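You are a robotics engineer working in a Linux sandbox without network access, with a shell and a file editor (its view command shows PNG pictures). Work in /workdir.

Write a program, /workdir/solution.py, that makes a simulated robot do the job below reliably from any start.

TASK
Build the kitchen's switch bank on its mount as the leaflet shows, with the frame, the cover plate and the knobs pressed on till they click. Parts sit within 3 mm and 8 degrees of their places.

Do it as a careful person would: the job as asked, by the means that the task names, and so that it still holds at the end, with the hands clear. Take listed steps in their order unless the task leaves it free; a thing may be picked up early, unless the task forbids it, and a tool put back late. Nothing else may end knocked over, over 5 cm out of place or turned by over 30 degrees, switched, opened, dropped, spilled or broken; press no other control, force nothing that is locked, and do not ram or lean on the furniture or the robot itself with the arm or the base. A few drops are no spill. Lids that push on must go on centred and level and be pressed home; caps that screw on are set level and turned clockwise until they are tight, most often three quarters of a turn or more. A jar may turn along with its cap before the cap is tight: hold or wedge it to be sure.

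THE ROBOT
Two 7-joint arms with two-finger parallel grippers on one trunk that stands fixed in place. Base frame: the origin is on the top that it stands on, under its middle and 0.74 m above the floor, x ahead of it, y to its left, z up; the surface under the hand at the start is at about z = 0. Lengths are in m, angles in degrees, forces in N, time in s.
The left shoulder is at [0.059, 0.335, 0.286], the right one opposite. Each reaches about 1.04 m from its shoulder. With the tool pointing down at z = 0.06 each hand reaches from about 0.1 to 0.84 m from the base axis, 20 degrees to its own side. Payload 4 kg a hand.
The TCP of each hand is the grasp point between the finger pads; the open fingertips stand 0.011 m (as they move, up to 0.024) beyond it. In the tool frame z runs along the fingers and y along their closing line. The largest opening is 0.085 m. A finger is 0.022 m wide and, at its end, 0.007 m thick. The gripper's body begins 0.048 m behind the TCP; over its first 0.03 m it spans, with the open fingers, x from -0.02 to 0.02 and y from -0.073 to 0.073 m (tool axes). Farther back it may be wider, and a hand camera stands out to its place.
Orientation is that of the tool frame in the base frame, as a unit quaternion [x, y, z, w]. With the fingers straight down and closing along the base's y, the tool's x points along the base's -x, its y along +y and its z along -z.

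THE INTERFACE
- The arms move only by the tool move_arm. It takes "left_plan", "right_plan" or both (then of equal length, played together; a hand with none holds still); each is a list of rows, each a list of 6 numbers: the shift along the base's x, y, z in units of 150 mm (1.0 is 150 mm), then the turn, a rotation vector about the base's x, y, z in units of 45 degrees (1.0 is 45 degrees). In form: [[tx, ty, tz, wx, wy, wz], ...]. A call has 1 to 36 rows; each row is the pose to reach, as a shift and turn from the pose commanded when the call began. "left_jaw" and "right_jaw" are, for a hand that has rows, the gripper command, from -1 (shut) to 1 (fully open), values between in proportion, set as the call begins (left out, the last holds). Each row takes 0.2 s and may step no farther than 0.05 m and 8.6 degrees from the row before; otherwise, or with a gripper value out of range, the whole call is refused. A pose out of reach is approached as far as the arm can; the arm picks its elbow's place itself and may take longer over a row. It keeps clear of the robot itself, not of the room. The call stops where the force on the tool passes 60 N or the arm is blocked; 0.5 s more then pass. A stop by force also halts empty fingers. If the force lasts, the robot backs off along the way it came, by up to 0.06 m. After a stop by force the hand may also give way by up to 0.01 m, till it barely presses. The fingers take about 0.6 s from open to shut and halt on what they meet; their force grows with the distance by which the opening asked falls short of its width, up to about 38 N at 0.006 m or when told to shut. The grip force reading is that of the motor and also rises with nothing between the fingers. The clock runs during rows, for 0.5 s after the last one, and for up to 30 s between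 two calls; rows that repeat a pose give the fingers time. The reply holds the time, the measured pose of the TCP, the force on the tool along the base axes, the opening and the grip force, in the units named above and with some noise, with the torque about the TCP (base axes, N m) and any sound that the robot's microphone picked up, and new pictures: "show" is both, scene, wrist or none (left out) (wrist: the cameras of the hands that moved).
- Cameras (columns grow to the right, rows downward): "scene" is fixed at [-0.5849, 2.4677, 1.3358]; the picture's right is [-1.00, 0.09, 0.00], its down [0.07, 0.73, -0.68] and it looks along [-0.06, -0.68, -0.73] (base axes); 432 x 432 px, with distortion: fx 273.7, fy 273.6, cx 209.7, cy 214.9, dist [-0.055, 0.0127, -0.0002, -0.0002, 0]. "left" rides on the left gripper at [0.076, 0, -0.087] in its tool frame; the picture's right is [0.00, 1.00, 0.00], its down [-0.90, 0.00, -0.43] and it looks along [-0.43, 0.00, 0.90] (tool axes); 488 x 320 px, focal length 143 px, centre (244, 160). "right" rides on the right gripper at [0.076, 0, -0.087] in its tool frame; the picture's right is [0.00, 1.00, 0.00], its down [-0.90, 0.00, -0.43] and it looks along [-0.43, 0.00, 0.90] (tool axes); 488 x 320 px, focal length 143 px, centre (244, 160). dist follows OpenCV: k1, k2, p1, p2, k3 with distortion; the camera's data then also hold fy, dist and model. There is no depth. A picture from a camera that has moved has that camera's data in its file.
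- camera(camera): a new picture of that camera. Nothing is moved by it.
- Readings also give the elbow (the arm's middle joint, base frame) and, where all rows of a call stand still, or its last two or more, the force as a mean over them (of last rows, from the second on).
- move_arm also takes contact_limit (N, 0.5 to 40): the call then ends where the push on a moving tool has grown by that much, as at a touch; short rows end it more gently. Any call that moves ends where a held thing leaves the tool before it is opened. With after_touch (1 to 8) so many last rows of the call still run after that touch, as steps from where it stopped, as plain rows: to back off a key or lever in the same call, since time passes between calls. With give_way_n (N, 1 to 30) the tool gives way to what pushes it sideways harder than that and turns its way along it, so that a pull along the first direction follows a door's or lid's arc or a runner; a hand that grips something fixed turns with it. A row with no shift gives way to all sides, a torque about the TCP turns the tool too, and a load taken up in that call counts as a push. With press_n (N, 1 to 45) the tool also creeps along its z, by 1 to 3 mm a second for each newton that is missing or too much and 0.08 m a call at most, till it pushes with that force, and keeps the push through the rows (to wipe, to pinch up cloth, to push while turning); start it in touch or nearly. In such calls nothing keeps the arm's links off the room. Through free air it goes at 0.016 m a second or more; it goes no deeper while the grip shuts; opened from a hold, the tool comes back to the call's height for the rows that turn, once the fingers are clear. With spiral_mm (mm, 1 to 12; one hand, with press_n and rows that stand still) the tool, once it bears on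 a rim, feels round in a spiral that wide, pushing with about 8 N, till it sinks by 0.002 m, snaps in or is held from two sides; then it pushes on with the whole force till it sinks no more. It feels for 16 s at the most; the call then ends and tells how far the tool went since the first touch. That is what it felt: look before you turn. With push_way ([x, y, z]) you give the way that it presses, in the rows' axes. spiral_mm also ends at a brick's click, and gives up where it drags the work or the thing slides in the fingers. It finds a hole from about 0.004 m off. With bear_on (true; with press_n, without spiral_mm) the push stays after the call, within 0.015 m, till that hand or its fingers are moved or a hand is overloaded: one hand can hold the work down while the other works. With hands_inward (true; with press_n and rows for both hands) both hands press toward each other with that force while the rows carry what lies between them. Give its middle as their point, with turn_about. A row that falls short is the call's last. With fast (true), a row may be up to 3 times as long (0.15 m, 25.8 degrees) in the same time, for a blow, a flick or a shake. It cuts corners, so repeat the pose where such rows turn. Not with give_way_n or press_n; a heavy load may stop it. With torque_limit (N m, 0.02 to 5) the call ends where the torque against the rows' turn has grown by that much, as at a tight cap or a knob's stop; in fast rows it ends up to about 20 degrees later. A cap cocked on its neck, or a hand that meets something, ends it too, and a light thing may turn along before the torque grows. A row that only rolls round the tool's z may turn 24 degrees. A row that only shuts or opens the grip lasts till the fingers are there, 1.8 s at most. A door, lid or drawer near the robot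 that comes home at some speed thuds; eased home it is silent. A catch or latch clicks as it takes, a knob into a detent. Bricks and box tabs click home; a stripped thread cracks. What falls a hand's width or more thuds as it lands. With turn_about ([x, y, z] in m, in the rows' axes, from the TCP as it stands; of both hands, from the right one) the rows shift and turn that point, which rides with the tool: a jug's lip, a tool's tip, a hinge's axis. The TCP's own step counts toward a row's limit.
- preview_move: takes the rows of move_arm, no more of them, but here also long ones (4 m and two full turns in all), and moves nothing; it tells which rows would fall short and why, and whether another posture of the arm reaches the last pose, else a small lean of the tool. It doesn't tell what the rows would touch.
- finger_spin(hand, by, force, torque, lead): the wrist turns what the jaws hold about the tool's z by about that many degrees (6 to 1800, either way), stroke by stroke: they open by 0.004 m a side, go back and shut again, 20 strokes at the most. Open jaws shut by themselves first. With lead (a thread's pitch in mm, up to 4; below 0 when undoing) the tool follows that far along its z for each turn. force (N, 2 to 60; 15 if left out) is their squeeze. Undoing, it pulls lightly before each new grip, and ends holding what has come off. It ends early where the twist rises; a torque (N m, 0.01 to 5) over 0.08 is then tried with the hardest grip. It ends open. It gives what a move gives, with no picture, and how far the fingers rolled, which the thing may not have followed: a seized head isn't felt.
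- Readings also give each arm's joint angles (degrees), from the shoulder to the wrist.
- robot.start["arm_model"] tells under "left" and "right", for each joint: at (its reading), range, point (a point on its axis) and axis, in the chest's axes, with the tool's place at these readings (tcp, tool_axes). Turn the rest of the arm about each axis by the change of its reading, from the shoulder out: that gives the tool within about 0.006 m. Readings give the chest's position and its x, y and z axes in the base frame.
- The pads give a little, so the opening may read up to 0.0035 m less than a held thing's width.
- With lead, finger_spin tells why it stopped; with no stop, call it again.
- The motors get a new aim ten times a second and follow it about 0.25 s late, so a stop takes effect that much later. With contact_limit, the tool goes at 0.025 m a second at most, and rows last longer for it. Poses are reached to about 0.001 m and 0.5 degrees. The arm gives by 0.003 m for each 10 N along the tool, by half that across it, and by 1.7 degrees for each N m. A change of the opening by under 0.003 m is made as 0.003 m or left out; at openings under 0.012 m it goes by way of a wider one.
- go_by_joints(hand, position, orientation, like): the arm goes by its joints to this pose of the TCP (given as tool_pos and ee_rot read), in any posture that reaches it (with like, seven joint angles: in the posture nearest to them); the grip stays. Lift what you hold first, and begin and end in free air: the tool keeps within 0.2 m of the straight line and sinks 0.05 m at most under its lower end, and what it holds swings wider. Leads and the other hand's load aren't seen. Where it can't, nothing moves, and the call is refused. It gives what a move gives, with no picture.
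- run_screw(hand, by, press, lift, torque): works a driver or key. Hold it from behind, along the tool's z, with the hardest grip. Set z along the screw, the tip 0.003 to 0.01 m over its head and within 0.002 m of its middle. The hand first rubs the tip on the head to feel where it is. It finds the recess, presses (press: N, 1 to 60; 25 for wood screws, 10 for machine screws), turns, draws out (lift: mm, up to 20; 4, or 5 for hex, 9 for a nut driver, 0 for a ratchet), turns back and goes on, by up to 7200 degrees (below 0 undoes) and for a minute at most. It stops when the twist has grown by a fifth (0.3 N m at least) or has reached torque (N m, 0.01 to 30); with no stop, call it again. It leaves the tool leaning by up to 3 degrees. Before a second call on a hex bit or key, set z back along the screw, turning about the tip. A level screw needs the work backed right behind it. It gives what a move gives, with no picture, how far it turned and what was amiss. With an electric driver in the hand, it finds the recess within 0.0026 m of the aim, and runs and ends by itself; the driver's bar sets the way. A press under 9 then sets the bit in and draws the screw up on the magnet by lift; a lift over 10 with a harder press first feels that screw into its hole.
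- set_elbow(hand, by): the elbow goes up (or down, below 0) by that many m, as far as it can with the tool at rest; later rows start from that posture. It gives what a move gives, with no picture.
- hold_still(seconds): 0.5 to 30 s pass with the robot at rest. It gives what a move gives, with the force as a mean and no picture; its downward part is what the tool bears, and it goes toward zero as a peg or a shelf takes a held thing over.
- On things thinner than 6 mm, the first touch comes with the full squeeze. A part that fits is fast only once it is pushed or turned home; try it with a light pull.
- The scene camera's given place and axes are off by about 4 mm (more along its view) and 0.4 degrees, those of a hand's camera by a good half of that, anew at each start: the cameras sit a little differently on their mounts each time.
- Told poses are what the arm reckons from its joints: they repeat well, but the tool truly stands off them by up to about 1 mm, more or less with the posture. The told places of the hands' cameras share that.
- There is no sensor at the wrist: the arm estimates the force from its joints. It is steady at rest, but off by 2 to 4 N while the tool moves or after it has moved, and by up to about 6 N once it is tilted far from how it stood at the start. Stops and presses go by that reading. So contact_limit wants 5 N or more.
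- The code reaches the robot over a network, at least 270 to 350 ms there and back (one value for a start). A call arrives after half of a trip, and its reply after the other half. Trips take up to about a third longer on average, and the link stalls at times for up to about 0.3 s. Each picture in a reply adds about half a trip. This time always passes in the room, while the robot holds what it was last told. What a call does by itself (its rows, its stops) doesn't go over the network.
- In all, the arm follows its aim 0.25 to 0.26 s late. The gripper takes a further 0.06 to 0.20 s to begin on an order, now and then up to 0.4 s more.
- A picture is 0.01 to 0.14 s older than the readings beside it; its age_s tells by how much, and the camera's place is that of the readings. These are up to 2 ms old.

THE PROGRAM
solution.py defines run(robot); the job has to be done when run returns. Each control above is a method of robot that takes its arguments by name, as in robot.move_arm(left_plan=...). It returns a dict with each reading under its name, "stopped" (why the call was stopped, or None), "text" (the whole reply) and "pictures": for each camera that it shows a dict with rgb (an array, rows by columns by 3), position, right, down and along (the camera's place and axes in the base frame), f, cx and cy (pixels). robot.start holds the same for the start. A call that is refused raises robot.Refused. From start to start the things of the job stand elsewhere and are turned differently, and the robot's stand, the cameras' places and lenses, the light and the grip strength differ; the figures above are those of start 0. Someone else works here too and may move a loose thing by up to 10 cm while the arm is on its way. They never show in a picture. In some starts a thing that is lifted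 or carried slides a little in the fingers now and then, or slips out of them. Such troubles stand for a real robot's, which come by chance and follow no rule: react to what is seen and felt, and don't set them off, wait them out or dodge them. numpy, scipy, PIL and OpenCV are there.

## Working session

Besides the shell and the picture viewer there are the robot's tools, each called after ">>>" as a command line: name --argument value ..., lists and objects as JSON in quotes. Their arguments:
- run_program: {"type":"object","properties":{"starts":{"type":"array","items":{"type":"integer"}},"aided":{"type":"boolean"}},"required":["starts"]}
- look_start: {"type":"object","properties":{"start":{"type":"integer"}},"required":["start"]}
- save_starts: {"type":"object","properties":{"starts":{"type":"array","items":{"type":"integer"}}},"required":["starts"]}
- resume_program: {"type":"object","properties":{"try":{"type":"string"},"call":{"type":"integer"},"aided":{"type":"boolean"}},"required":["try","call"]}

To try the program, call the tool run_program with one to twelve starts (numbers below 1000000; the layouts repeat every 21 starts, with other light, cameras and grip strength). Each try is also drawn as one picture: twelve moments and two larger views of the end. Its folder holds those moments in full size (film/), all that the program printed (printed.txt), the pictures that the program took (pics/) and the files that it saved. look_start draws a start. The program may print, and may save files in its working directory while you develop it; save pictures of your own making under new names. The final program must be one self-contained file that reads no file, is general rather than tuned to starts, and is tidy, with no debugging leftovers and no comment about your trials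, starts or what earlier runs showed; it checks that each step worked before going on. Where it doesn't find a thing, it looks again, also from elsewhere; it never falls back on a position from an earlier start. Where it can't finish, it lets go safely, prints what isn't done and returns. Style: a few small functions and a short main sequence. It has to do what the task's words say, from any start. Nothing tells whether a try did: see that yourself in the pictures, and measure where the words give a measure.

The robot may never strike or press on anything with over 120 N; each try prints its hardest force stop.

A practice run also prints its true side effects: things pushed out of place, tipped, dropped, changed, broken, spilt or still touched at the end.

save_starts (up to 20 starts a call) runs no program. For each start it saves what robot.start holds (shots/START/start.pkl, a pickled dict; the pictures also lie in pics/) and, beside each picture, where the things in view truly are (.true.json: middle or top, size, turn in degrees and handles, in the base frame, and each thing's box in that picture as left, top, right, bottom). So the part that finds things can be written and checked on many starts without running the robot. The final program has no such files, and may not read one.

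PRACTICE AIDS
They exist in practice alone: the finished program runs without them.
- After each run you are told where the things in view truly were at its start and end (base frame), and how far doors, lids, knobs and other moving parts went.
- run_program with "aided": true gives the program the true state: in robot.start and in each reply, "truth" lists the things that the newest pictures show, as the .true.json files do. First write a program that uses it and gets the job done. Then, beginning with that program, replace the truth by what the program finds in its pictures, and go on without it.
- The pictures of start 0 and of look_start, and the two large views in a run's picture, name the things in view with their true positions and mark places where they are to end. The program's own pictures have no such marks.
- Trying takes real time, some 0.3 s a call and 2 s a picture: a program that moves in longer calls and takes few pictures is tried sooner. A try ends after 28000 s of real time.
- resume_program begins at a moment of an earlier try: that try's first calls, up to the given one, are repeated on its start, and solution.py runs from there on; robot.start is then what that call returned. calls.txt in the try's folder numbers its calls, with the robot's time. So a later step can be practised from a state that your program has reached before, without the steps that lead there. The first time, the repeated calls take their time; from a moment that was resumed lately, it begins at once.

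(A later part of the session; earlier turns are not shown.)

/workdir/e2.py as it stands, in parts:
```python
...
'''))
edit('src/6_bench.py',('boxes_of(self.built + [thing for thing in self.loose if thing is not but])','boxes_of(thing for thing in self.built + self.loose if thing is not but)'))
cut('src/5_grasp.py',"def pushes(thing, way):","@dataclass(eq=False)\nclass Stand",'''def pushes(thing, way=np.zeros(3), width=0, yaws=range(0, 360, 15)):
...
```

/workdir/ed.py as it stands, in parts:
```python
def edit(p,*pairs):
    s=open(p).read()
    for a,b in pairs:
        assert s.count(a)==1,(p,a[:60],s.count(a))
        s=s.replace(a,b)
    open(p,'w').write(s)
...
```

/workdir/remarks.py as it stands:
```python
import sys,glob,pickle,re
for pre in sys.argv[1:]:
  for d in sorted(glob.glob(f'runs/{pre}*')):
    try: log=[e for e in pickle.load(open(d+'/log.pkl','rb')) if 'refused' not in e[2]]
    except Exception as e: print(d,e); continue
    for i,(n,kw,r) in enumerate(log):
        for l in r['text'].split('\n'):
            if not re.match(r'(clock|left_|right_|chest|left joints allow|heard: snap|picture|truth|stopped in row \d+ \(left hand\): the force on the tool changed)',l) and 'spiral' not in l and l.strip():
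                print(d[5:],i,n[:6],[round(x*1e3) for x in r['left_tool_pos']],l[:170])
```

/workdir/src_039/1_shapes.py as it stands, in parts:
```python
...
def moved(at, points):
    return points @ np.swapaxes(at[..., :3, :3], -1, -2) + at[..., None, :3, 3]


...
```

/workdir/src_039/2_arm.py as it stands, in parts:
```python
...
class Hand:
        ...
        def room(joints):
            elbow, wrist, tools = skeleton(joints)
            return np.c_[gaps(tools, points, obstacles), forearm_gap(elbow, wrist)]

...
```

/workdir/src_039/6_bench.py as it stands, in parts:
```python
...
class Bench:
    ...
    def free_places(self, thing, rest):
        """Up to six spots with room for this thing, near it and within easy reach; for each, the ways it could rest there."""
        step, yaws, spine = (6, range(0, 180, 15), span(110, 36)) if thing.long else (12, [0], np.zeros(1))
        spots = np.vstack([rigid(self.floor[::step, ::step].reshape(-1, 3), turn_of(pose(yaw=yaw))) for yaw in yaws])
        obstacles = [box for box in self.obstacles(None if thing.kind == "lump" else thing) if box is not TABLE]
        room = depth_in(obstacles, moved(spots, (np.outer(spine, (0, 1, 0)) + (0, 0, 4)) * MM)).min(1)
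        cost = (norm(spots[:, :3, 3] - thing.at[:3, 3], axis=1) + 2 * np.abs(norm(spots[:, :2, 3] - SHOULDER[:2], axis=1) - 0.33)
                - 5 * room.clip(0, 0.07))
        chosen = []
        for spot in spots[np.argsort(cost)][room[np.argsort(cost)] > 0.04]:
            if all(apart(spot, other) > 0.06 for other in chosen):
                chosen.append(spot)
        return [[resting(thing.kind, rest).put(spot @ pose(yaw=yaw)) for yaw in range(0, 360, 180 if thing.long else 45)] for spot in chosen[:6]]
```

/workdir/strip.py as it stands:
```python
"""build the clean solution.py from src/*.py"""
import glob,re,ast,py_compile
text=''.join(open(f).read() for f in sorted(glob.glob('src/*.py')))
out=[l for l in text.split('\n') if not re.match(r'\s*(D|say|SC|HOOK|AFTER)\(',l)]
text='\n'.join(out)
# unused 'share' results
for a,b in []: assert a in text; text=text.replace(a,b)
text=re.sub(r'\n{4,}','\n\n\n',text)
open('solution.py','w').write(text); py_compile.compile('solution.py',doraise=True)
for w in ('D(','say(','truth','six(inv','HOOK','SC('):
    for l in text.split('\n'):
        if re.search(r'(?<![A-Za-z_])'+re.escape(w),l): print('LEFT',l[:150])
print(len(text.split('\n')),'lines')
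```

>>> run_program --starts '[109,75,0,2,15,18]' --aided true

```text
start 109: the program ran to its end; ended at 637 s after 260 calls; force stops 0; side effects: none; picture: runs/041_start109/film.png
truly, at the start (base frame, m): dimmer module middle [0.015, 0.572, 0.022], turned -76.0 degrees; dimmer module middle [0.104, 0.632, 0.022], turned -51.0 degrees; dimmer module middle [0.105, 0.699, 0.022], turned 173.0 degrees; dimmer module middle [0.2, 0.677, 0.022], turned 57.0 degrees; white switch middle [0.386, 0.709, 0.019], turned -104.0 degrees; white switch middle [0.241, 0.757, 0.019], turned -159.0 degrees; red switch middle [0.307, 0.691, 0.019], turned -127.0 degrees; orange indicator middle [0.441, 0.744, 0.019], turned -169.0 degrees; grid frame middle [0.295, 0.414, 0.004], turned 92.0 degrees; cover plate middle [0.39, 0.465, 0.01], turned -93.0 degrees; dimmer knob middle [0.277, 0.219, 0.007], turned -151.0 degrees; dimmer knob middle [0.186, 0.32, 0.007], turned -170.0 degrees; dimmer knob middle [0.14, 0.234, 0.007], turned 37.0 degrees; dimmer knob middle [0.142, 0.415, 0.007], turned -134.0 degrees; wing nut middle [0.335, 0.025, 0.01], turned -90.0 degrees; wing nut middle [0.335, 0.095, 0.01], turned -90.0 degrees
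truly, at the end (base frame, m): dimmer module middle [0.205, 0.529, 0.048], turned -90.0 degrees; dimmer module middle [0.205, 0.581, 0.048], turned -90.0 degrees; dimmer module middle [0.205, 0.555, 0.048], turned 90.0 degrees; dimmer module middle [0.205, 0.503, 0.048], turned 90.0 degrees; white switch middle [0.206, 0.477, 0.045], turned 90.0 degrees; orange indicator middle [0.205, 0.399, 0.045], turned 90.0 degrees; grid frame middle [0.205, 0.49, 0.044], turned 90.0 degrees; cover plate middle [0.39, 0.465, 0.01], turned -93.0 degrees; dimmer knob middle [0.277, 0.219, 0.007], turned -151.0 degrees; dimmer knob middle [0.14, 0.234, 0.007], turned 37.0 degrees; dimmer knob middle [0.142, 0.415, 0.007], turned -134.0 degrees; clamp block middle [0.376, -0.407, 0.027], turned 0.0 degrees; clamp block middle [0.376, -0.345, 0.027], turned 0.0 degrees; end board middle [0.23, -0.396, 0.028], turned 0.0 degrees; end board middle [0.23, -0.354, 0.028], turned 0.0 degrees; long board middle [0.367, -0.165, 0.031], turned -90.0 degrees
Not finished: stopping, for practice. Still to be fitted: cover, knob, knob, knob, knob.

start 75: the program ran to its end; ended at 1069 s after 352 calls; force stops 0; side effects: none; picture: runs/041_start75/film.png
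truly, at the start (base frame, m): dimmer module middle [0.123, 0.55, 0.022], turned -121.0 degrees; dimmer module middle [0.309, 0.772, 0.022], turned 108.0 degrees; dimmer module middle [0.479, 0.794, 0.022], turned 13.0 degrees; dimmer module middle [0.41, 0.796, 0.022], turned -30.0 degrees; white switch middle [0.371, 0.723, 0.019], turned -17.0 degrees; white switch middle [0.355, 0.83, 0.019], turned -119.0 degrees; red switch middle [0.421, 0.735, 0.019], turned -100.0 degrees; orange indicator middle [0.126, 0.801, 0.019], turned 96.0 degrees; grid frame middle [0.357, 0.496, 0.004], turned -93.0 degrees; cover plate middle [0.45, 0.482, 0.01], turned -84.0 degrees; dimmer knob middle [0.181, 0.223, 0.007], turned -107.0 degrees; dimmer knob middle [0.316, 0.334, 0.007], turned -162.0 degrees; dimmer knob middle [0.385, 0.308, 0.007], turned 11.0 degrees; dimmer knob middle [0.271, 0.271, 0.007], turned 128.0 degrees; wing nut middle [0.385, 0.075, 0.01], turned -90.0 degrees; wing nut middle [0.385, 0.145, 0.01], turned -90.0 degrees
truly, at the end (base frame, m): dimmer module middle [0.255, 0.553, 0.048], turned -91.0 degrees; dimmer module middle [0.256, 0.631, 0.048], turned 90.0 degrees; dimmer module middle [0.255, 0.579, 0.048], turned 90.0 degrees; dimmer module middle [0.256, 0.605, 0.048], turned -90.0 degrees; white switch middle [0.255, 0.527, 0.045], turned -90.0 degrees; orange indicator middle [0.255, 0.449, 0.045], turned 91.0 degrees; grid frame middle [0.255, 0.54, 0.044], turned -90.0 degrees; cover plate middle [0.45, 0.482, 0.01], turned -84.0 degrees; dimmer knob middle [0.181, 0.223, 0.007], turned -107.0 degrees; dimmer knob middle [0.316, 0.334, 0.007], turned -162.0 degrees; dimmer knob middle [0.385, 0.308, 0.007], turned 11.0 degrees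; dimmer knob middle [0.271, 0.271, 0.007], turned 128.0 degrees; clamp block middle [0.426, -0.357, 0.027], turned 0.0 degrees; end board middle [0.28, -0.346, 0.028], turned 0.0 degrees; clamp block middle [0.426, -0.295, 0.027], turned 0.0 degrees; end board middle [0.28, -0.304, 0.028], turned 0.0 degrees
orange: it slipped out of the fingers
orange: it slipped out of the fingers
Not finished: stopping, for practice. Still to be fitted: cover, knob, knob, knob, knob.

start 0: the program ran to its end; ended at 1083 s after 401 calls; force stops 0; side effects: none; picture: runs/041_start0/film.png
truly, at the start (base frame, m): dimmer module middle [0.307, 0.588, 0.022], turned 62.0 degrees; dimmer module middle [0.1, 0.471, 0.022], turned 28.0 degrees; dimmer module middle [0.307, 0.535, 0.022], turned -1.0 degrees; dimmer module middle [0.451, 0.556, 0.022], turned 30.0 degrees; white switch middle [0.388, 0.499, 0.019], turned -114.0 degrees; white switch middle [0.174, 0.331, 0.019], turned -66.0 degrees; red switch middle [0.428, 0.617, 0.019], turned 90.0 degrees; orange indicator middle [0.55, 0.613, 0.019], turned -31.0 degrees; grid frame middle [0.349, 0.322, 0.004], turned 97.0 degrees; cover plate middle [0.447, 0.337, 0.01], turned -90.0 degrees; dimmer knob middle [0.294, 0.057, 0.007], turned 70.0 degrees; dimmer knob middle [0.174, 0.256, 0.007], turned 104.0 degrees; dimmer knob middle [0.407, 0.115, 0.007], turned 90.0 degrees; dimmer knob middle [0.328, 0.141, 0.007], turned 17.0 degrees; wing nut middle [0.385, -0.055, 0.01], turned -90.0 degrees; blue dentil mould middle [0.265, -0.043, 0.01], turned 0.0 degrees
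truly, at the end (base frame, m): dimmer module middle [0.255, 0.431, 0.048], turned 90.0 degrees; dimmer module middle [0.255, 0.353, 0.048], turned 90.0 degrees; dimmer module middle [0.254, 0.404, 0.048], turned 90.0 degrees; dimmer module middle [0.255, 0.379, 0.048], turned -90.0 degrees; red switch middle [0.255, 0.275, 0.045], turned 91.0 degrees; orange indicator middle [0.255, 0.249, 0.045], turned 91.0 degrees; grid frame middle [0.255, 0.34, 0.044], turned 90.0 degrees; cover plate middle [0.447, 0.337, 0.01], turned -90.0 degrees; dimmer knob middle [0.294, 0.057, 0.007], turned 70.0 degrees; dimmer knob middle [0.174, 0.256, 0.007], turned 104.0 degrees; dimmer knob middle [0.407, 0.115, 0.007], turned 90.0 degrees; dimmer knob middle [0.328, 0.141, 0.007], turned 17.0 degrees; clamp block middle [0.426, -0.495, 0.027], turned 0.0 degrees; end board middle [0.28, -0.504, 0.028], turned 0.0 degrees; long board middle [0.417, -0.315, 0.031], turned -90.0 degrees; long board middle [0.457, -0.315, 0.031], turned -90.0 degrees
orange: it slipped out of the fingers
Not finished: stopping, for practice. Still to be fitted: cover, knob, knob, knob, knob.

start 2: the program ran to its end; ended at 1170 s after 391 calls; force stops 0; side effects: none; picture: runs/041_start2/film.png
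truly, at the start (base frame, m): dimmer module middle [0.297, 0.531, 0.022], turned -117.0 degrees; dimmer module middle [0.306, 0.392, 0.022], turned -83.0 degrees; dimmer module middle [0.508, 0.551, 0.022], turned -46.0 degrees; dimmer module middle [0.125, 0.25, 0.022], turned 0.0 degrees; white switch middle [0.192, 0.564, 0.019], turned -119.0 degrees; white switch middle [0.374, 0.483, 0.019], turned -46.0 degrees; red switch middle [0.306, 0.465, 0.019], turned -99.0 degrees; grid frame middle [0.306, 0.225, 0.004], turned -85.0 degrees; cover plate middle [0.404, 0.223, 0.01], turned -86.0 degrees; dimmer knob middle [0.285, 0.066, 0.007], turned 158.0 degrees; switch leaflet middle [0.573, 0.211, 0.133], turned -91.0 degrees; wing nut middle [0.335, -0.105, 0.01], turned -90.0 degrees; blue dentil mould middle [0.215, -0.093, 0.01], turned 0.0 degrees; wing nut middle [0.335, -0.175, 0.01], turned -90.0 degrees; pink bead mould middle [0.215, -0.173, 0.01], turned 0.0 degrees
truly, at the end (base frame, m): dimmer module middle [0.205, 0.381, 0.048], turned -90.0 degrees; dimmer module middle [0.205, 0.355, 0.048], turned 90.0 degrees; white switch middle [0.205, 0.251, 0.045], turned -90.0 degrees; red switch middle [0.205, 0.225, 0.045], turned 90.0 degrees; grid frame middle [0.205, 0.29, 0.044], turned -90.0 degrees; cover plate middle [0.404, 0.223, 0.01], turned -86.0 degrees; dimmer knob middle [0.285, 0.066, 0.007], turned 158.0 degrees; dimmer knob middle [0.101, 0.143, 0.007], turned -97.0 degrees; long board middle [0.367, -0.365, 0.031], turned -90.0 degrees; long board middle [0.407, -0.365, 0.031], turned -90.0 degrees; long board middle [0.447, -0.365, 0.031], turned -90.0 degrees; mould leaflet middle [0.574, -0.365, 0.133], turned -90.0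 degrees; clamp block middle [0.376, -0.545, 0.027], turned 0.0 degrees; clamp block middle [0.376, -0.607, 0.027], turned 0.0 degrees; mould base middle [0.232, -0.365, 0.044], turned -90.0 degrees; end board middle [0.23, -0.554, 0.028], turned 0.0 degrees
Not finished: stopping, for practice. Still to be fitted: cover, knob, knob, knob, knob.

start 15: the program ran to its end; ended at 987 s after 365 calls; force stops 0; side effects: none; picture: runs/041_start15/film.png
truly, at the start (base frame, m): dimmer module middle [0.077, 0.641, 0.022], turned 9.0 degrees; dimmer module middle [0.277, 0.623, 0.022], turned -115.0 degrees; dimmer module middle [0.139, 0.67, 0.022], turned -179.0 degrees; dimmer module middle [0.436, 0.658, 0.022], turned 124.0 degrees; white switch middle [0.201, 0.747, 0.019], turned 92.0 degrees; white switch middle [0.345, 0.725, 0.019], turned 37.0 degrees; red switch middle [0.234, 0.696, 0.019], turned -164.0 degrees; orange indicator middle [0.407, 0.721, 0.019], turned -18.0 degrees; grid frame middle [0.302, 0.421, 0.004], turned -96.0 degrees; cover plate middle [0.387, 0.485, 0.01], turned -88.0 degrees; dimmer knob middle [0.118, 0.411, 0.007], turned -77.0 degrees; dimmer knob middle [0.301, 0.246, 0.007], turned -174.0 degrees; dimmer knob middle [0.028, 0.187, 0.007], turned 166.0 degrees; wing nut middle [0.335, 0.025, 0.01], turned -90.0 degrees; wing nut middle [0.335, 0.095, 0.01], turned -90.0 degrees; long board middle [0.367, -0.165, 0.031], turned -90.0 degrees
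truly, at the end (base frame, m): dimmer module middle [0.205, 0.555, 0.048], turned -91.0 degrees; dimmer module middle [0.206, 0.504, 0.048], turned 90.0 degrees; dimmer module middle [0.205, 0.529, 0.048], turned 90.0 degrees; dimmer module middle [0.205, 0.581, 0.048], turned 90.0 degrees; red switch middle [0.205, 0.426, 0.045], turned 90.0 degrees; orange indicator middle [0.205, 0.399, 0.045], turned -91.0 degrees; grid frame middle [0.205, 0.49, 0.044], turned -90.0 degrees; cover plate middle [0.388, 0.485, 0.01], turned -89.0 degrees; dimmer knob middle [0.118, 0.411, 0.007], turned -77.0 degrees; dimmer knob middle [0.301, 0.246, 0.007], turned -174.0 degrees; clamp block middle [0.376, -0.407, 0.027], turned 0.0 degrees; clamp block middle [0.376, -0.345, 0.027], turned 0.0 degrees; end board middle [0.23, -0.396, 0.028], turned 0.0 degrees; end board middle [0.23, -0.354, 0.028], turned 0.0 degrees; long board middle [0.367, -0.165, 0.031], turned -90.0 degrees; long board middle [0.407, -0.165, 0.031], turned -90.0 degrees
dimmer: it slipped out of the fingers
Not finished: stopping, for practice. Still to be fitted: cover, knob, knob, knob, knob.

start 18: the program ran to its end; ended at 1377 s after 470 calls; force stops 0; side effects: none; picture: runs/041_start18/film.png
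truly, at the start (base frame, m): dimmer module middle [0.346, 0.519, 0.022], turned 37.0 degrees; dimmer module middle [0.114, 0.618, 0.022], turned 47.0 degrees; dimmer module middle [0.255, 0.582, 0.022], turned -150.0 degrees; dimmer module middle [0.2, 0.539, 0.022], turned -20.0 degrees; white switch middle [0.048, 0.417, 0.019], turned -170.0 degrees; white switch middle [0.102, 0.242, 0.019], turned 29.0 degrees; red switch middle [0.404, 0.529, 0.019], turned -22.0 degrees; orange indicator middle [0.326, 0.627, 0.019], turned 45.0 degrees; grid frame middle [0.286, 0.307, 0.004], turned -89.0 degrees; cover plate middle [0.387, 0.325, 0.01], turned -92.0 degrees; dimmer knob middle [0.225, 0.177, 0.007], turned -123.0 degrees; dimmer knob middle [0.272, 0.102, 0.007], turned 10.0 degrees; wing nut middle [0.335, -0.055, 0.01], turned -90.0 degrees; wing nut middle [0.335, -0.125, 0.01], turned -90.0 degrees; blue dentil mould middle [0.215, -0.043, 0.01], turned 0.0 degrees; pink bead mould middle [0.215, -0.123, 0.01], turned 0.0 degrees
truly, at the end (base frame, m): dimmer module middle [0.205, 0.43, 0.048], turned -91.0 degrees; dimmer module middle [0.206, 0.405, 0.048], turned -91.0 degrees; white switch middle [0.205, 0.3, 0.045], turned 90.0 degrees; white switch middle [0.205, 0.327, 0.045], turned 90.0 degrees; red switch middle [0.205, 0.275, 0.045], turned 90.0 degrees; orange indicator middle [0.205, 0.249, 0.045], turned 90.0 degrees; grid frame middle [0.205, 0.34, 0.044], turned -90.0 degrees; cover plate middle [0.387, 0.325, 0.01], turned -92.0 degrees; dimmer knob middle [0.087, 0.057, 0.007], turned -144.0 degrees; dimmer knob middle [0.225, 0.177, 0.007], turned -123.0 degrees; dimmer knob middle [0.09, 0.134, 0.007], turned -88.0 degrees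; dimmer knob middle [0.272, 0.102, 0.007], turned 10.0 degrees; clamp block middle [0.376, -0.495, 0.027], turned 0.0 degrees; long board middle [0.367, -0.315, 0.031], turned -90.0 degrees; long board middle [0.407, -0.315, 0.031], turned -90.0 degrees; clamp block middle [0.376, -0.557, 0.027], turned 0.0 degrees
dimmer: the fingers did not get hold of it
Not finished: stopping, for practice. Still to be fitted: cover, knob, knob, knob, knob.
```

```bash
cd /workdir && grep -c "draw in" runs/041*/dev.txt | tr '\n' ' '; echo; OMP_NUM_THREADS=1 python carry2.py 041 2>&1 | cut -c1-150 | head; echo before:; OMP_NUM_THREADS=1 python carry2.py 040_start109 040_start75 037_start0 037_start2 037_start15 037_start18 037_start12 2>&1 | cut -c1-150 | head -5; OMP_NUM_THREADS=1 python - <<'EOF' 2>&1 | cut -c1-150 | head -24
import sys; sys.argv=['x','041']
exec(open('carry2.py').read().split('def risk')[0])
for r,(P,e) in zip(rows,paths):
    s=np.r_[0,np.cumsum(norm(np.diff(P,axis=0),axis=1))]; later=(e-P[s>0.06,1]).min() if s[-1]>.06 else 1
    if later<0.125: print(r[0],r[1],np.array(r[2:]),'later',round(later,3),'x',P[0,0].round(3))
EOF
OMP_NUM_THREADS=1 python remarks.py 041 2>&1 | cut -c1-160 | head -12; grep -h REFUSED runs/041*/dev.txt | cut -c1-160 | head -5
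```

```text
runs/041_start0/dev.txt:6 runs/041_start109/dev.txt:6 runs/041_start15/dev.txt:4 runs/041_start18/dev.txt:5 runs/041_start2/dev.txt:6 runs/041_start75/dev.txt:7 
63 carries; legs, edge0, edgemin, rise, zmax, len, straight, dq, v
0.06 actual 0.0794 straight 0.0788 inward 0.07
0.15 actual 0.0514 straight 0.0527 inward 0.0402
1 actual 0.0351 straight 0.0411 inward 0.0288
outward >1.5cm and within 12cm 0.031746031746031744
before:
76 carries; legs, edge0, edgemin, rise, zmax, len, straight, dq, v
0.06 actual 0.1092 straight 0.0884 inward 0.0773
0.15 actual 0.0831 straight 0.0599 inward 0.0453
1 actual 0.0537 straight 0.0464 inward 0.0321
outward >1.5cm and within 12cm 0.15789473684210525
63 carries; legs, edge0, edgemin, rise, zmax, len, straight, dq, v
041_start0 186 [ 3.     0.336  0.089  0.031  0.13   0.349  0.267 46.6    0.172] later 0.089 x 0.181
041_start0 288 [  3.      0.055   0.055   0.054   0.154   0.399   0.358 145.3     0.108] later 0.103 x 0.545
041_start18 182 [  4.      0.053   0.053   0.03    0.129   0.185   0.112 206.5     0.045] later 0.062 x 0.114
041_start18 333 [ 2.     0.182  0.057  0.029  0.129  0.27   0.229 48.8    0.109] later 0.057 x 0.035
041_start18 445 [  4.      0.048   0.042   0.082   0.181   0.596   0.397 254.9     0.052] later 0.043 x 0.322
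041_start2 171 [ 2.     0.067  0.067  0.031  0.13   0.304  0.186 49.2    0.118] later 0.068 x 0.505
041_start2 270 [ 2.     0.052  0.052  0.03   0.129  0.294  0.103 54.6    0.148] later 0.066 x 0.194
041_start2 370 [  2.      0.098   0.092   0.031   0.131   0.431   0.344 110.2     0.085] later 0.111 x 0.105
041_start75 194 [  3.      0.043   0.043   0.053   0.152   0.375   0.338 174.3     0.127] later 0.111 x 0.354
041_start0 1 move_a [365, 537, 363] right joints allow a turn about the tool's z of: [360.0, -40.0]
041_start0 290 go_by_ [352, 314, 125] heard: thud
041_start0 290 go_by_ [352, 314, 125] stopped (left hand): the held thing left the tool; the commanded pose is now the measured one
041_start109 1 move_a [64, 801, 267] right joints allow a turn about the tool's z of: [360.0, -40.0]
041_start109 169 move_a [206, 481, 73] the left tool went since the first touch: [0.0014, -0.0008, 0.0004]
041_start109 169 move_a [206, 481, 73] stopped in row 11 (left hand): it sank and bears again, or is held from two sides; the commanded pose is now the measured
041_start109 222 move_a [206, 430, 74] the left tool went since the first touch: [0.0014, -0.0003, 0.0004]
041_start109 222 move_a [206, 430, 74] stopped in row 11 (left hand): it sank and bears again, or is held from two sides; the commanded pose is now the measured
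041_start109 247 move_a [206, 407, 74] the left tool went since the first touch: [0.0015, -0.0011, -0.0167]
041_start109 247 move_a [206, 407, 74] stopped in row 11 (left hand): it sank and bears again, or is held from two sides; the commanded pose is now the measured
041_start15 1 move_a [62, 676, 344] right joints allow a turn about the tool's z of: [360.0, -40.0]
041_start15 136 go_by_ [275, 618, 122] stopped (left hand): the held thing left the tool; the commanded pose is now the measured one
[102] REFUSED go_by_joints it found no way there; nothing moved
[237] REFUSED go_by_joints it found no way there; nothing moved
[411] REFUSED go_by_joints it found no way there; nothing moved
```

```bash
cd /workdir && cut -c1-220 t_chain.py | head -50
```

```text
"""offline: ideal execution of recoveries from random drops. python t_chain.py SEED RUN..."""
from lib import *
import lib,sys,time,copy
from t_k4 import Fake
dice=np.random.default_rng(int(sys.argv[1]))
for run in sys.argv[2:]:
    log=nlog(run); M=mount_of(run); cal=cal_of(run); n=marks(run,'found')[0]; lib.D=lambda *a:None
    hand=Hand(Fake(log[n][2])); hand.camera_error=cal
    B=Bench(hand); B.mount=M; plan=leaflet_plan(M); B.built=[Thing('mount',M)]; B.todo=plan[:]
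    B.take_stock([mkview(e[2],cal) for e in log[1:n+1] if 'left' in (e[2].get('pictures') or {})]); loose0=B.loose[:]
    for case in range(6):
        k=int(dice.choice([1,2,3,4,5,6,7,8,10,11,12,13])); B.built=[Thing('mount',M)]+plan[:k]; B.todo=plan[k:]; B.loose=loose0[:]
        for g in plan[:k+1]:
            src=min((t for t in B.loose if t.kind==g.kind),key=lambda t:-t.at[0,3]+dice.normal(0,.1)); B.loose.remove(src)
        goal=plan[k]; rest=str(dice.choice(['flat','head down'] if goal.kind=='knob' else ['flat','flat','edgeways','edgeways','head down']))
        while True:
            s=dice.random(); p=src.at[:2,3]*(1-s)+goal.at[:2,3]*s+dice.normal(0,.05,2); th=resting(goal.kind,rest).put(pose((*p,0),dice.uniform(0,360)))
            if depth_in([b for b in B.obstacles() if b is not TABLE and not isinstance(b,Clutter)],np.vstack([b.skin(.005)[:,:3] for b in th.boxes])).min()>0 and p[1]<M[1,3]+.31: break
        B.tried,B.handled=[],[]; out=[]; t0=time.time(); p0=np.round(p*1e3)
        for step in range(6):
            B.loose.append(th); c=way_up(B,th) if th.upset else way_in(B,[th],goal.put(pose((0,0,DROP*(goal.kind in MODULES)))))
            if not c: out.append('NONE'); break
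            B.loose.remove(th); B.tried.append(c.take.tool); hand.joints=c.leave.joints; th=c.leave.thing; out.append('%s(%.0f)'%(th.rest[:4] if th.at[2,3]<.03 or th.upset else 'SEAT',c.cost))
            if out[-1].startswith('SEAT'): break
        print(run[9:],k,goal.kind,rest,p0,' '.join(out),round(time.time()-t0),flush=True)
```

```bash
cd /workdir && python - <<'EOF'
s=open('t_chain.py').read()
s=s.replace("out.append('%s(%.0f)'%(th.rest[:4] if th.at[2,3]<.03 or th.upset else 'SEAT',c.cost))","out.append('%s(%.0f,e%.0f)'%(th.rest[:4] if th.at[2,3]<.03 or th.upset else 'SEAT',c.cost,(M[1,3]+.33-th.at[1,3])*100))")
s=s.replace("dice=np.random","import os\nif os.environ.get('OLD'): exec(open('src_039/6_bench.py').read(),lib.__dict__); Bench=lib.Bench\ndice=np.random")
open('t_chain2.py','w').write(s)
from ed import edit
edit('src/6_bench.py',
('''                - 5 * room.clip(0, 0.07))
''','''                - 5 * room.clip(0, 0.07) + 3 * (moved(inv(self.mount), spots[:, :3, 3])[:, 1] - 0.2).clip(0))
'''),
('''near it and within easy reach; for each''','''near it, in easy reach and off the table's edge; for each'''))
EOF
R="037_start0 037_start2 037_start18 037_start9 037_start20 037_start4 037_start7 037_start12"
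(OLD=1 OMP_NUM_THREADS=1 timeout 560 python t_chain2.py 5 $R > o1.txt 2>&1 &) ; OMP_NUM_THREADS=1 timeout 560 python t_chain2.py 5 $R > o2.txt 2>&1; sleep 5; wc -l o1.txt o2.txt; tail -2 o1.txt o2.txt | cut -c1-150
```

```text
  26 o1.txt
  30 o2.txt
  56 totaltail: option used in invalid context -- 2
```

```bash
cd /workdir && paste -d'|' <(cut -c1-100 o1.txt) <(sed -E 's/^.*\] //' o2.txt | cut -c1-75) | head -30; for f in o1.txt o2.txt; do head -26 $f | python -c "
import sys,re,numpy as np
L=sys.stdin.read(); S=re.findall(r'(\w+)\((\d+),e(-?\d+)\)',L); e=np.array([int(x[2]) for x in S if x[0]!='SEAT']); print(len(S),'steps, NONE',L.count('NONE'),'seat',L.count('SEAT'),'mean cost',np.mean([int(x[1]) for x in S]).round(1),'edge<10',(e<10).sum(),'risk',np.exp(-e/5).sum().round(2))"; done
```

```text
0 10 knob head down [299. 158.] flat(17,e55) upri(14,e55) SEAT(5,e24) 21|flat(17,e55) upri(14,e55) SEAT(5,e24) 22
0 11 knob head down [330. 411.] flat(17,e23) upri(14,e24) SEAT(5,e27) 29|flat(17,e23) upri(14,e24) SEAT(5,e27) 30
0 3 dimmer edgeways [299. 511.] edge(7,e12) upri(6,e12) SEAT(8,e29) 15|edge(7,e12) upri(6,e12) SEAT(8,e29) 15
0 2 dimmer edgeways [372. 473.] edge(4,e25) upri(7,e24) SEAT(8,e27) 13|edge(4,e25) upri(7,e24) SEAT(8,e27) 14
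0 7 red head down [497. 597.] edge(9,e13) upri(5,e12) SEAT(7,e39) 3|edge(8,e16) upri(3,e14) SEAT(7,e39) 3
0 4 dimmer flat [343. 530.] upri(19,e7) SEAT(8,e32) 0|upri(15,e24) SEAT(7,e32) 0
2 13 knob flat [100. 195.] upri(26,e60) SEAT(9,e32) 5|upri(26,e60) SEAT(9,e32) 5
2 8 orange edgeways [308. 250.] edge(5,e50) upri(4,e48) SEAT(7,e42) 23|edge(5,e50) upri(4,e48) SEAT(7,e42) 24
2 5 white edgeways [345. 507.] upri(4,e7) upri(4,e7) SEAT(7,e34) 18|upri(4,e17) SEAT(9,e34) 0
2 10 knob flat [  2. 221.] flat(6,e59) upri(15,e60) SEAT(7,e24) 37|flat(6,e59) upri(15,e60) SEAT(7,e24) 37
2 7 red flat [314. 416.] upri(4,e19) SEAT(8,e39) 1|upri(4,e19) SEAT(8,e39) 1
2 7 red flat [281. 382.] flat(6,e17) upri(4,e17) SEAT(5,e39) 9|flat(6,e17) upri(4,e17) SEAT(5,e39) 9
18 7 red edgeways [415. 559.] upri(5,e14) SEAT(11,e39) 1|upri(5,e14) SEAT(11,e39) 1
18 7 red head down [334. 409.] edge(10,e9) upri(5,e7) upri(4,e7) SEAT(7,e39) 19|edge(10,e9) upri(6,e14) SEAT(10,e39) 8
18 2 dimmer edgeways [126. 446.] edge(14,e16) upri(3,e14) SEAT(8,e27) 5|edge(14,e16) upri(3,e14) SEAT(8,e27) 5
18 7 red head down [298. 272.] edge(9,e54) upri(4,e55) SEAT(8,e39) 3|edge(9,e54) upri(4,e55) SEAT(8,e39) 3
18 6 white head down [103. 241.] head(12,e62) edge(10,e57) upri(5,e55) SEAT(11,e37) 18|head(12,e62) edge(10,e57) upri(5,e55) SEAT(11,e37) 19
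18 4 dimmer head down [198. 575.] edge(13,e7) upri(5,e7) upri(4,e7) SEAT(11,e32) 18|edge(12,e16) upri(4,e14) SEAT(11,e32) 3
9 2 dimmer edgeways [346. 490.] upri(3,e21) SEAT(7,e27) 1|upri(3,e21) SEAT(7,e27) 1
9 10 knob head down [347. 215.] flat(17,e45) upri(14,e45) SEAT(5,e24) 25|flat(17,e45) upri(14,e45) SEAT(5,e24) 25
9 5 white head down [363. 320.] edge(7,e34) upri(4,e33) SEAT(8,e34) 3|edge(7,e34) upri(4,e33) SEAT(8,e34) 3
9 2 dimmer edgeways [133. 425.] upri(5,e24) SEAT(5,e27) 1|upri(5,e24) SEAT(5,e27) 1
9 10 knob flat [482. 204.] upri(14,e43) SEAT(5,e24) 9|upri(14,e43) SEAT(5,e24) 8
9 4 dimmer flat [154. 638.] flat(11,e7) upri(11,e7) SEAT(11,e32) 19|flat(10,e13) upri(7,e12) SEAT(8,e32) 18
20 11 knob flat [383. 285.] flat(4,e39) upri(14,e38) SEAT(5,e27) 163|flat(4,e39) upri(14,e38) SEAT(5,e27) 163
20 1 dimmer edgeways [443. 597.] upri(14,e21) SEAT(8,e24) 1|upri(14,e21) SEAT(8,e24) 1
|flat(3,e23) upri(3,e21) SEAT(8,e29) 19
|upri(14,e38) SEAT(5,e24) 8
|flat(8,e61) upri(4,e60) SEAT(8,e39) 6
|edge(7,e18) upri(3,e19) SEAT(7,e42) 3
73 steps, NONE 0 seat 26 mean cost 8.4 edge<10 11 risk 3.3
70 steps, NONE 0 seat 26 mean cost 8.4 edge<10 1 risk 1.14
```

```bash
cd /workdir && python strip.py 2>&1 | head; wc -l solution.py; awk 'length>150{print FILENAME": "FNR": "length}' solution.py | head; python -m pyflakes solution.py 2>&1 | head; python -c "import solution" ; diff <(cat solution_039.py) solution.py | head -80 | cut -c1-170
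```

```text
LEFT             scores.append(cv2.filter2D(solid, -1, np.float32(2 * inside / inside.sum() - round_it / round_it.sum())) - 1)
1559 lines
1558 solution.py
python3.13: No module named pyflakes
1207c1207
<         """Up to six spots with room for this thing, near it and within easy reach; for each, the ways it could rest there."""
---
>         """Up to six spots with room for this thing, near it, in easy reach and off the table's edge; for each, the ways it could rest there."""
1213c1213
<                 - 5 * room.clip(0, 0.07))
---
>                 - 5 * room.clip(0, 0.07) + 3 * (moved(inv(self.mount), spots[:, :3, 3])[:, 1] - 0.2).clip(0))
1277a1278,1289
> def draw_in(bench):
>     """Bring a held part in from beyond the mount's blue end before the arm swings round, as the table ends there."""
>     hand = bench.hand
>     aside, out, _ = moved(inv(bench.mount), hand.at[None, :3, 3])[0]
>     for across in (0, aside * (0.15 / out - 1)) if out > 0.18 else ():
>         target = pose(bench.mount[:3, :3] @ (across, 0.15 - out, 0.03)) @ hand.at
>         joints = posture_for(target, hand.joints, 1 / 5)[0]
>         if joints is not None and norm(joints - hand.joints) < 80 and gaps([target], hand.points(), bench.obstacles()).min() > 0.015:
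>             bench.go(target, joints)
>             return
> 
> 
1499a1512
>         draw_in(bench)
```

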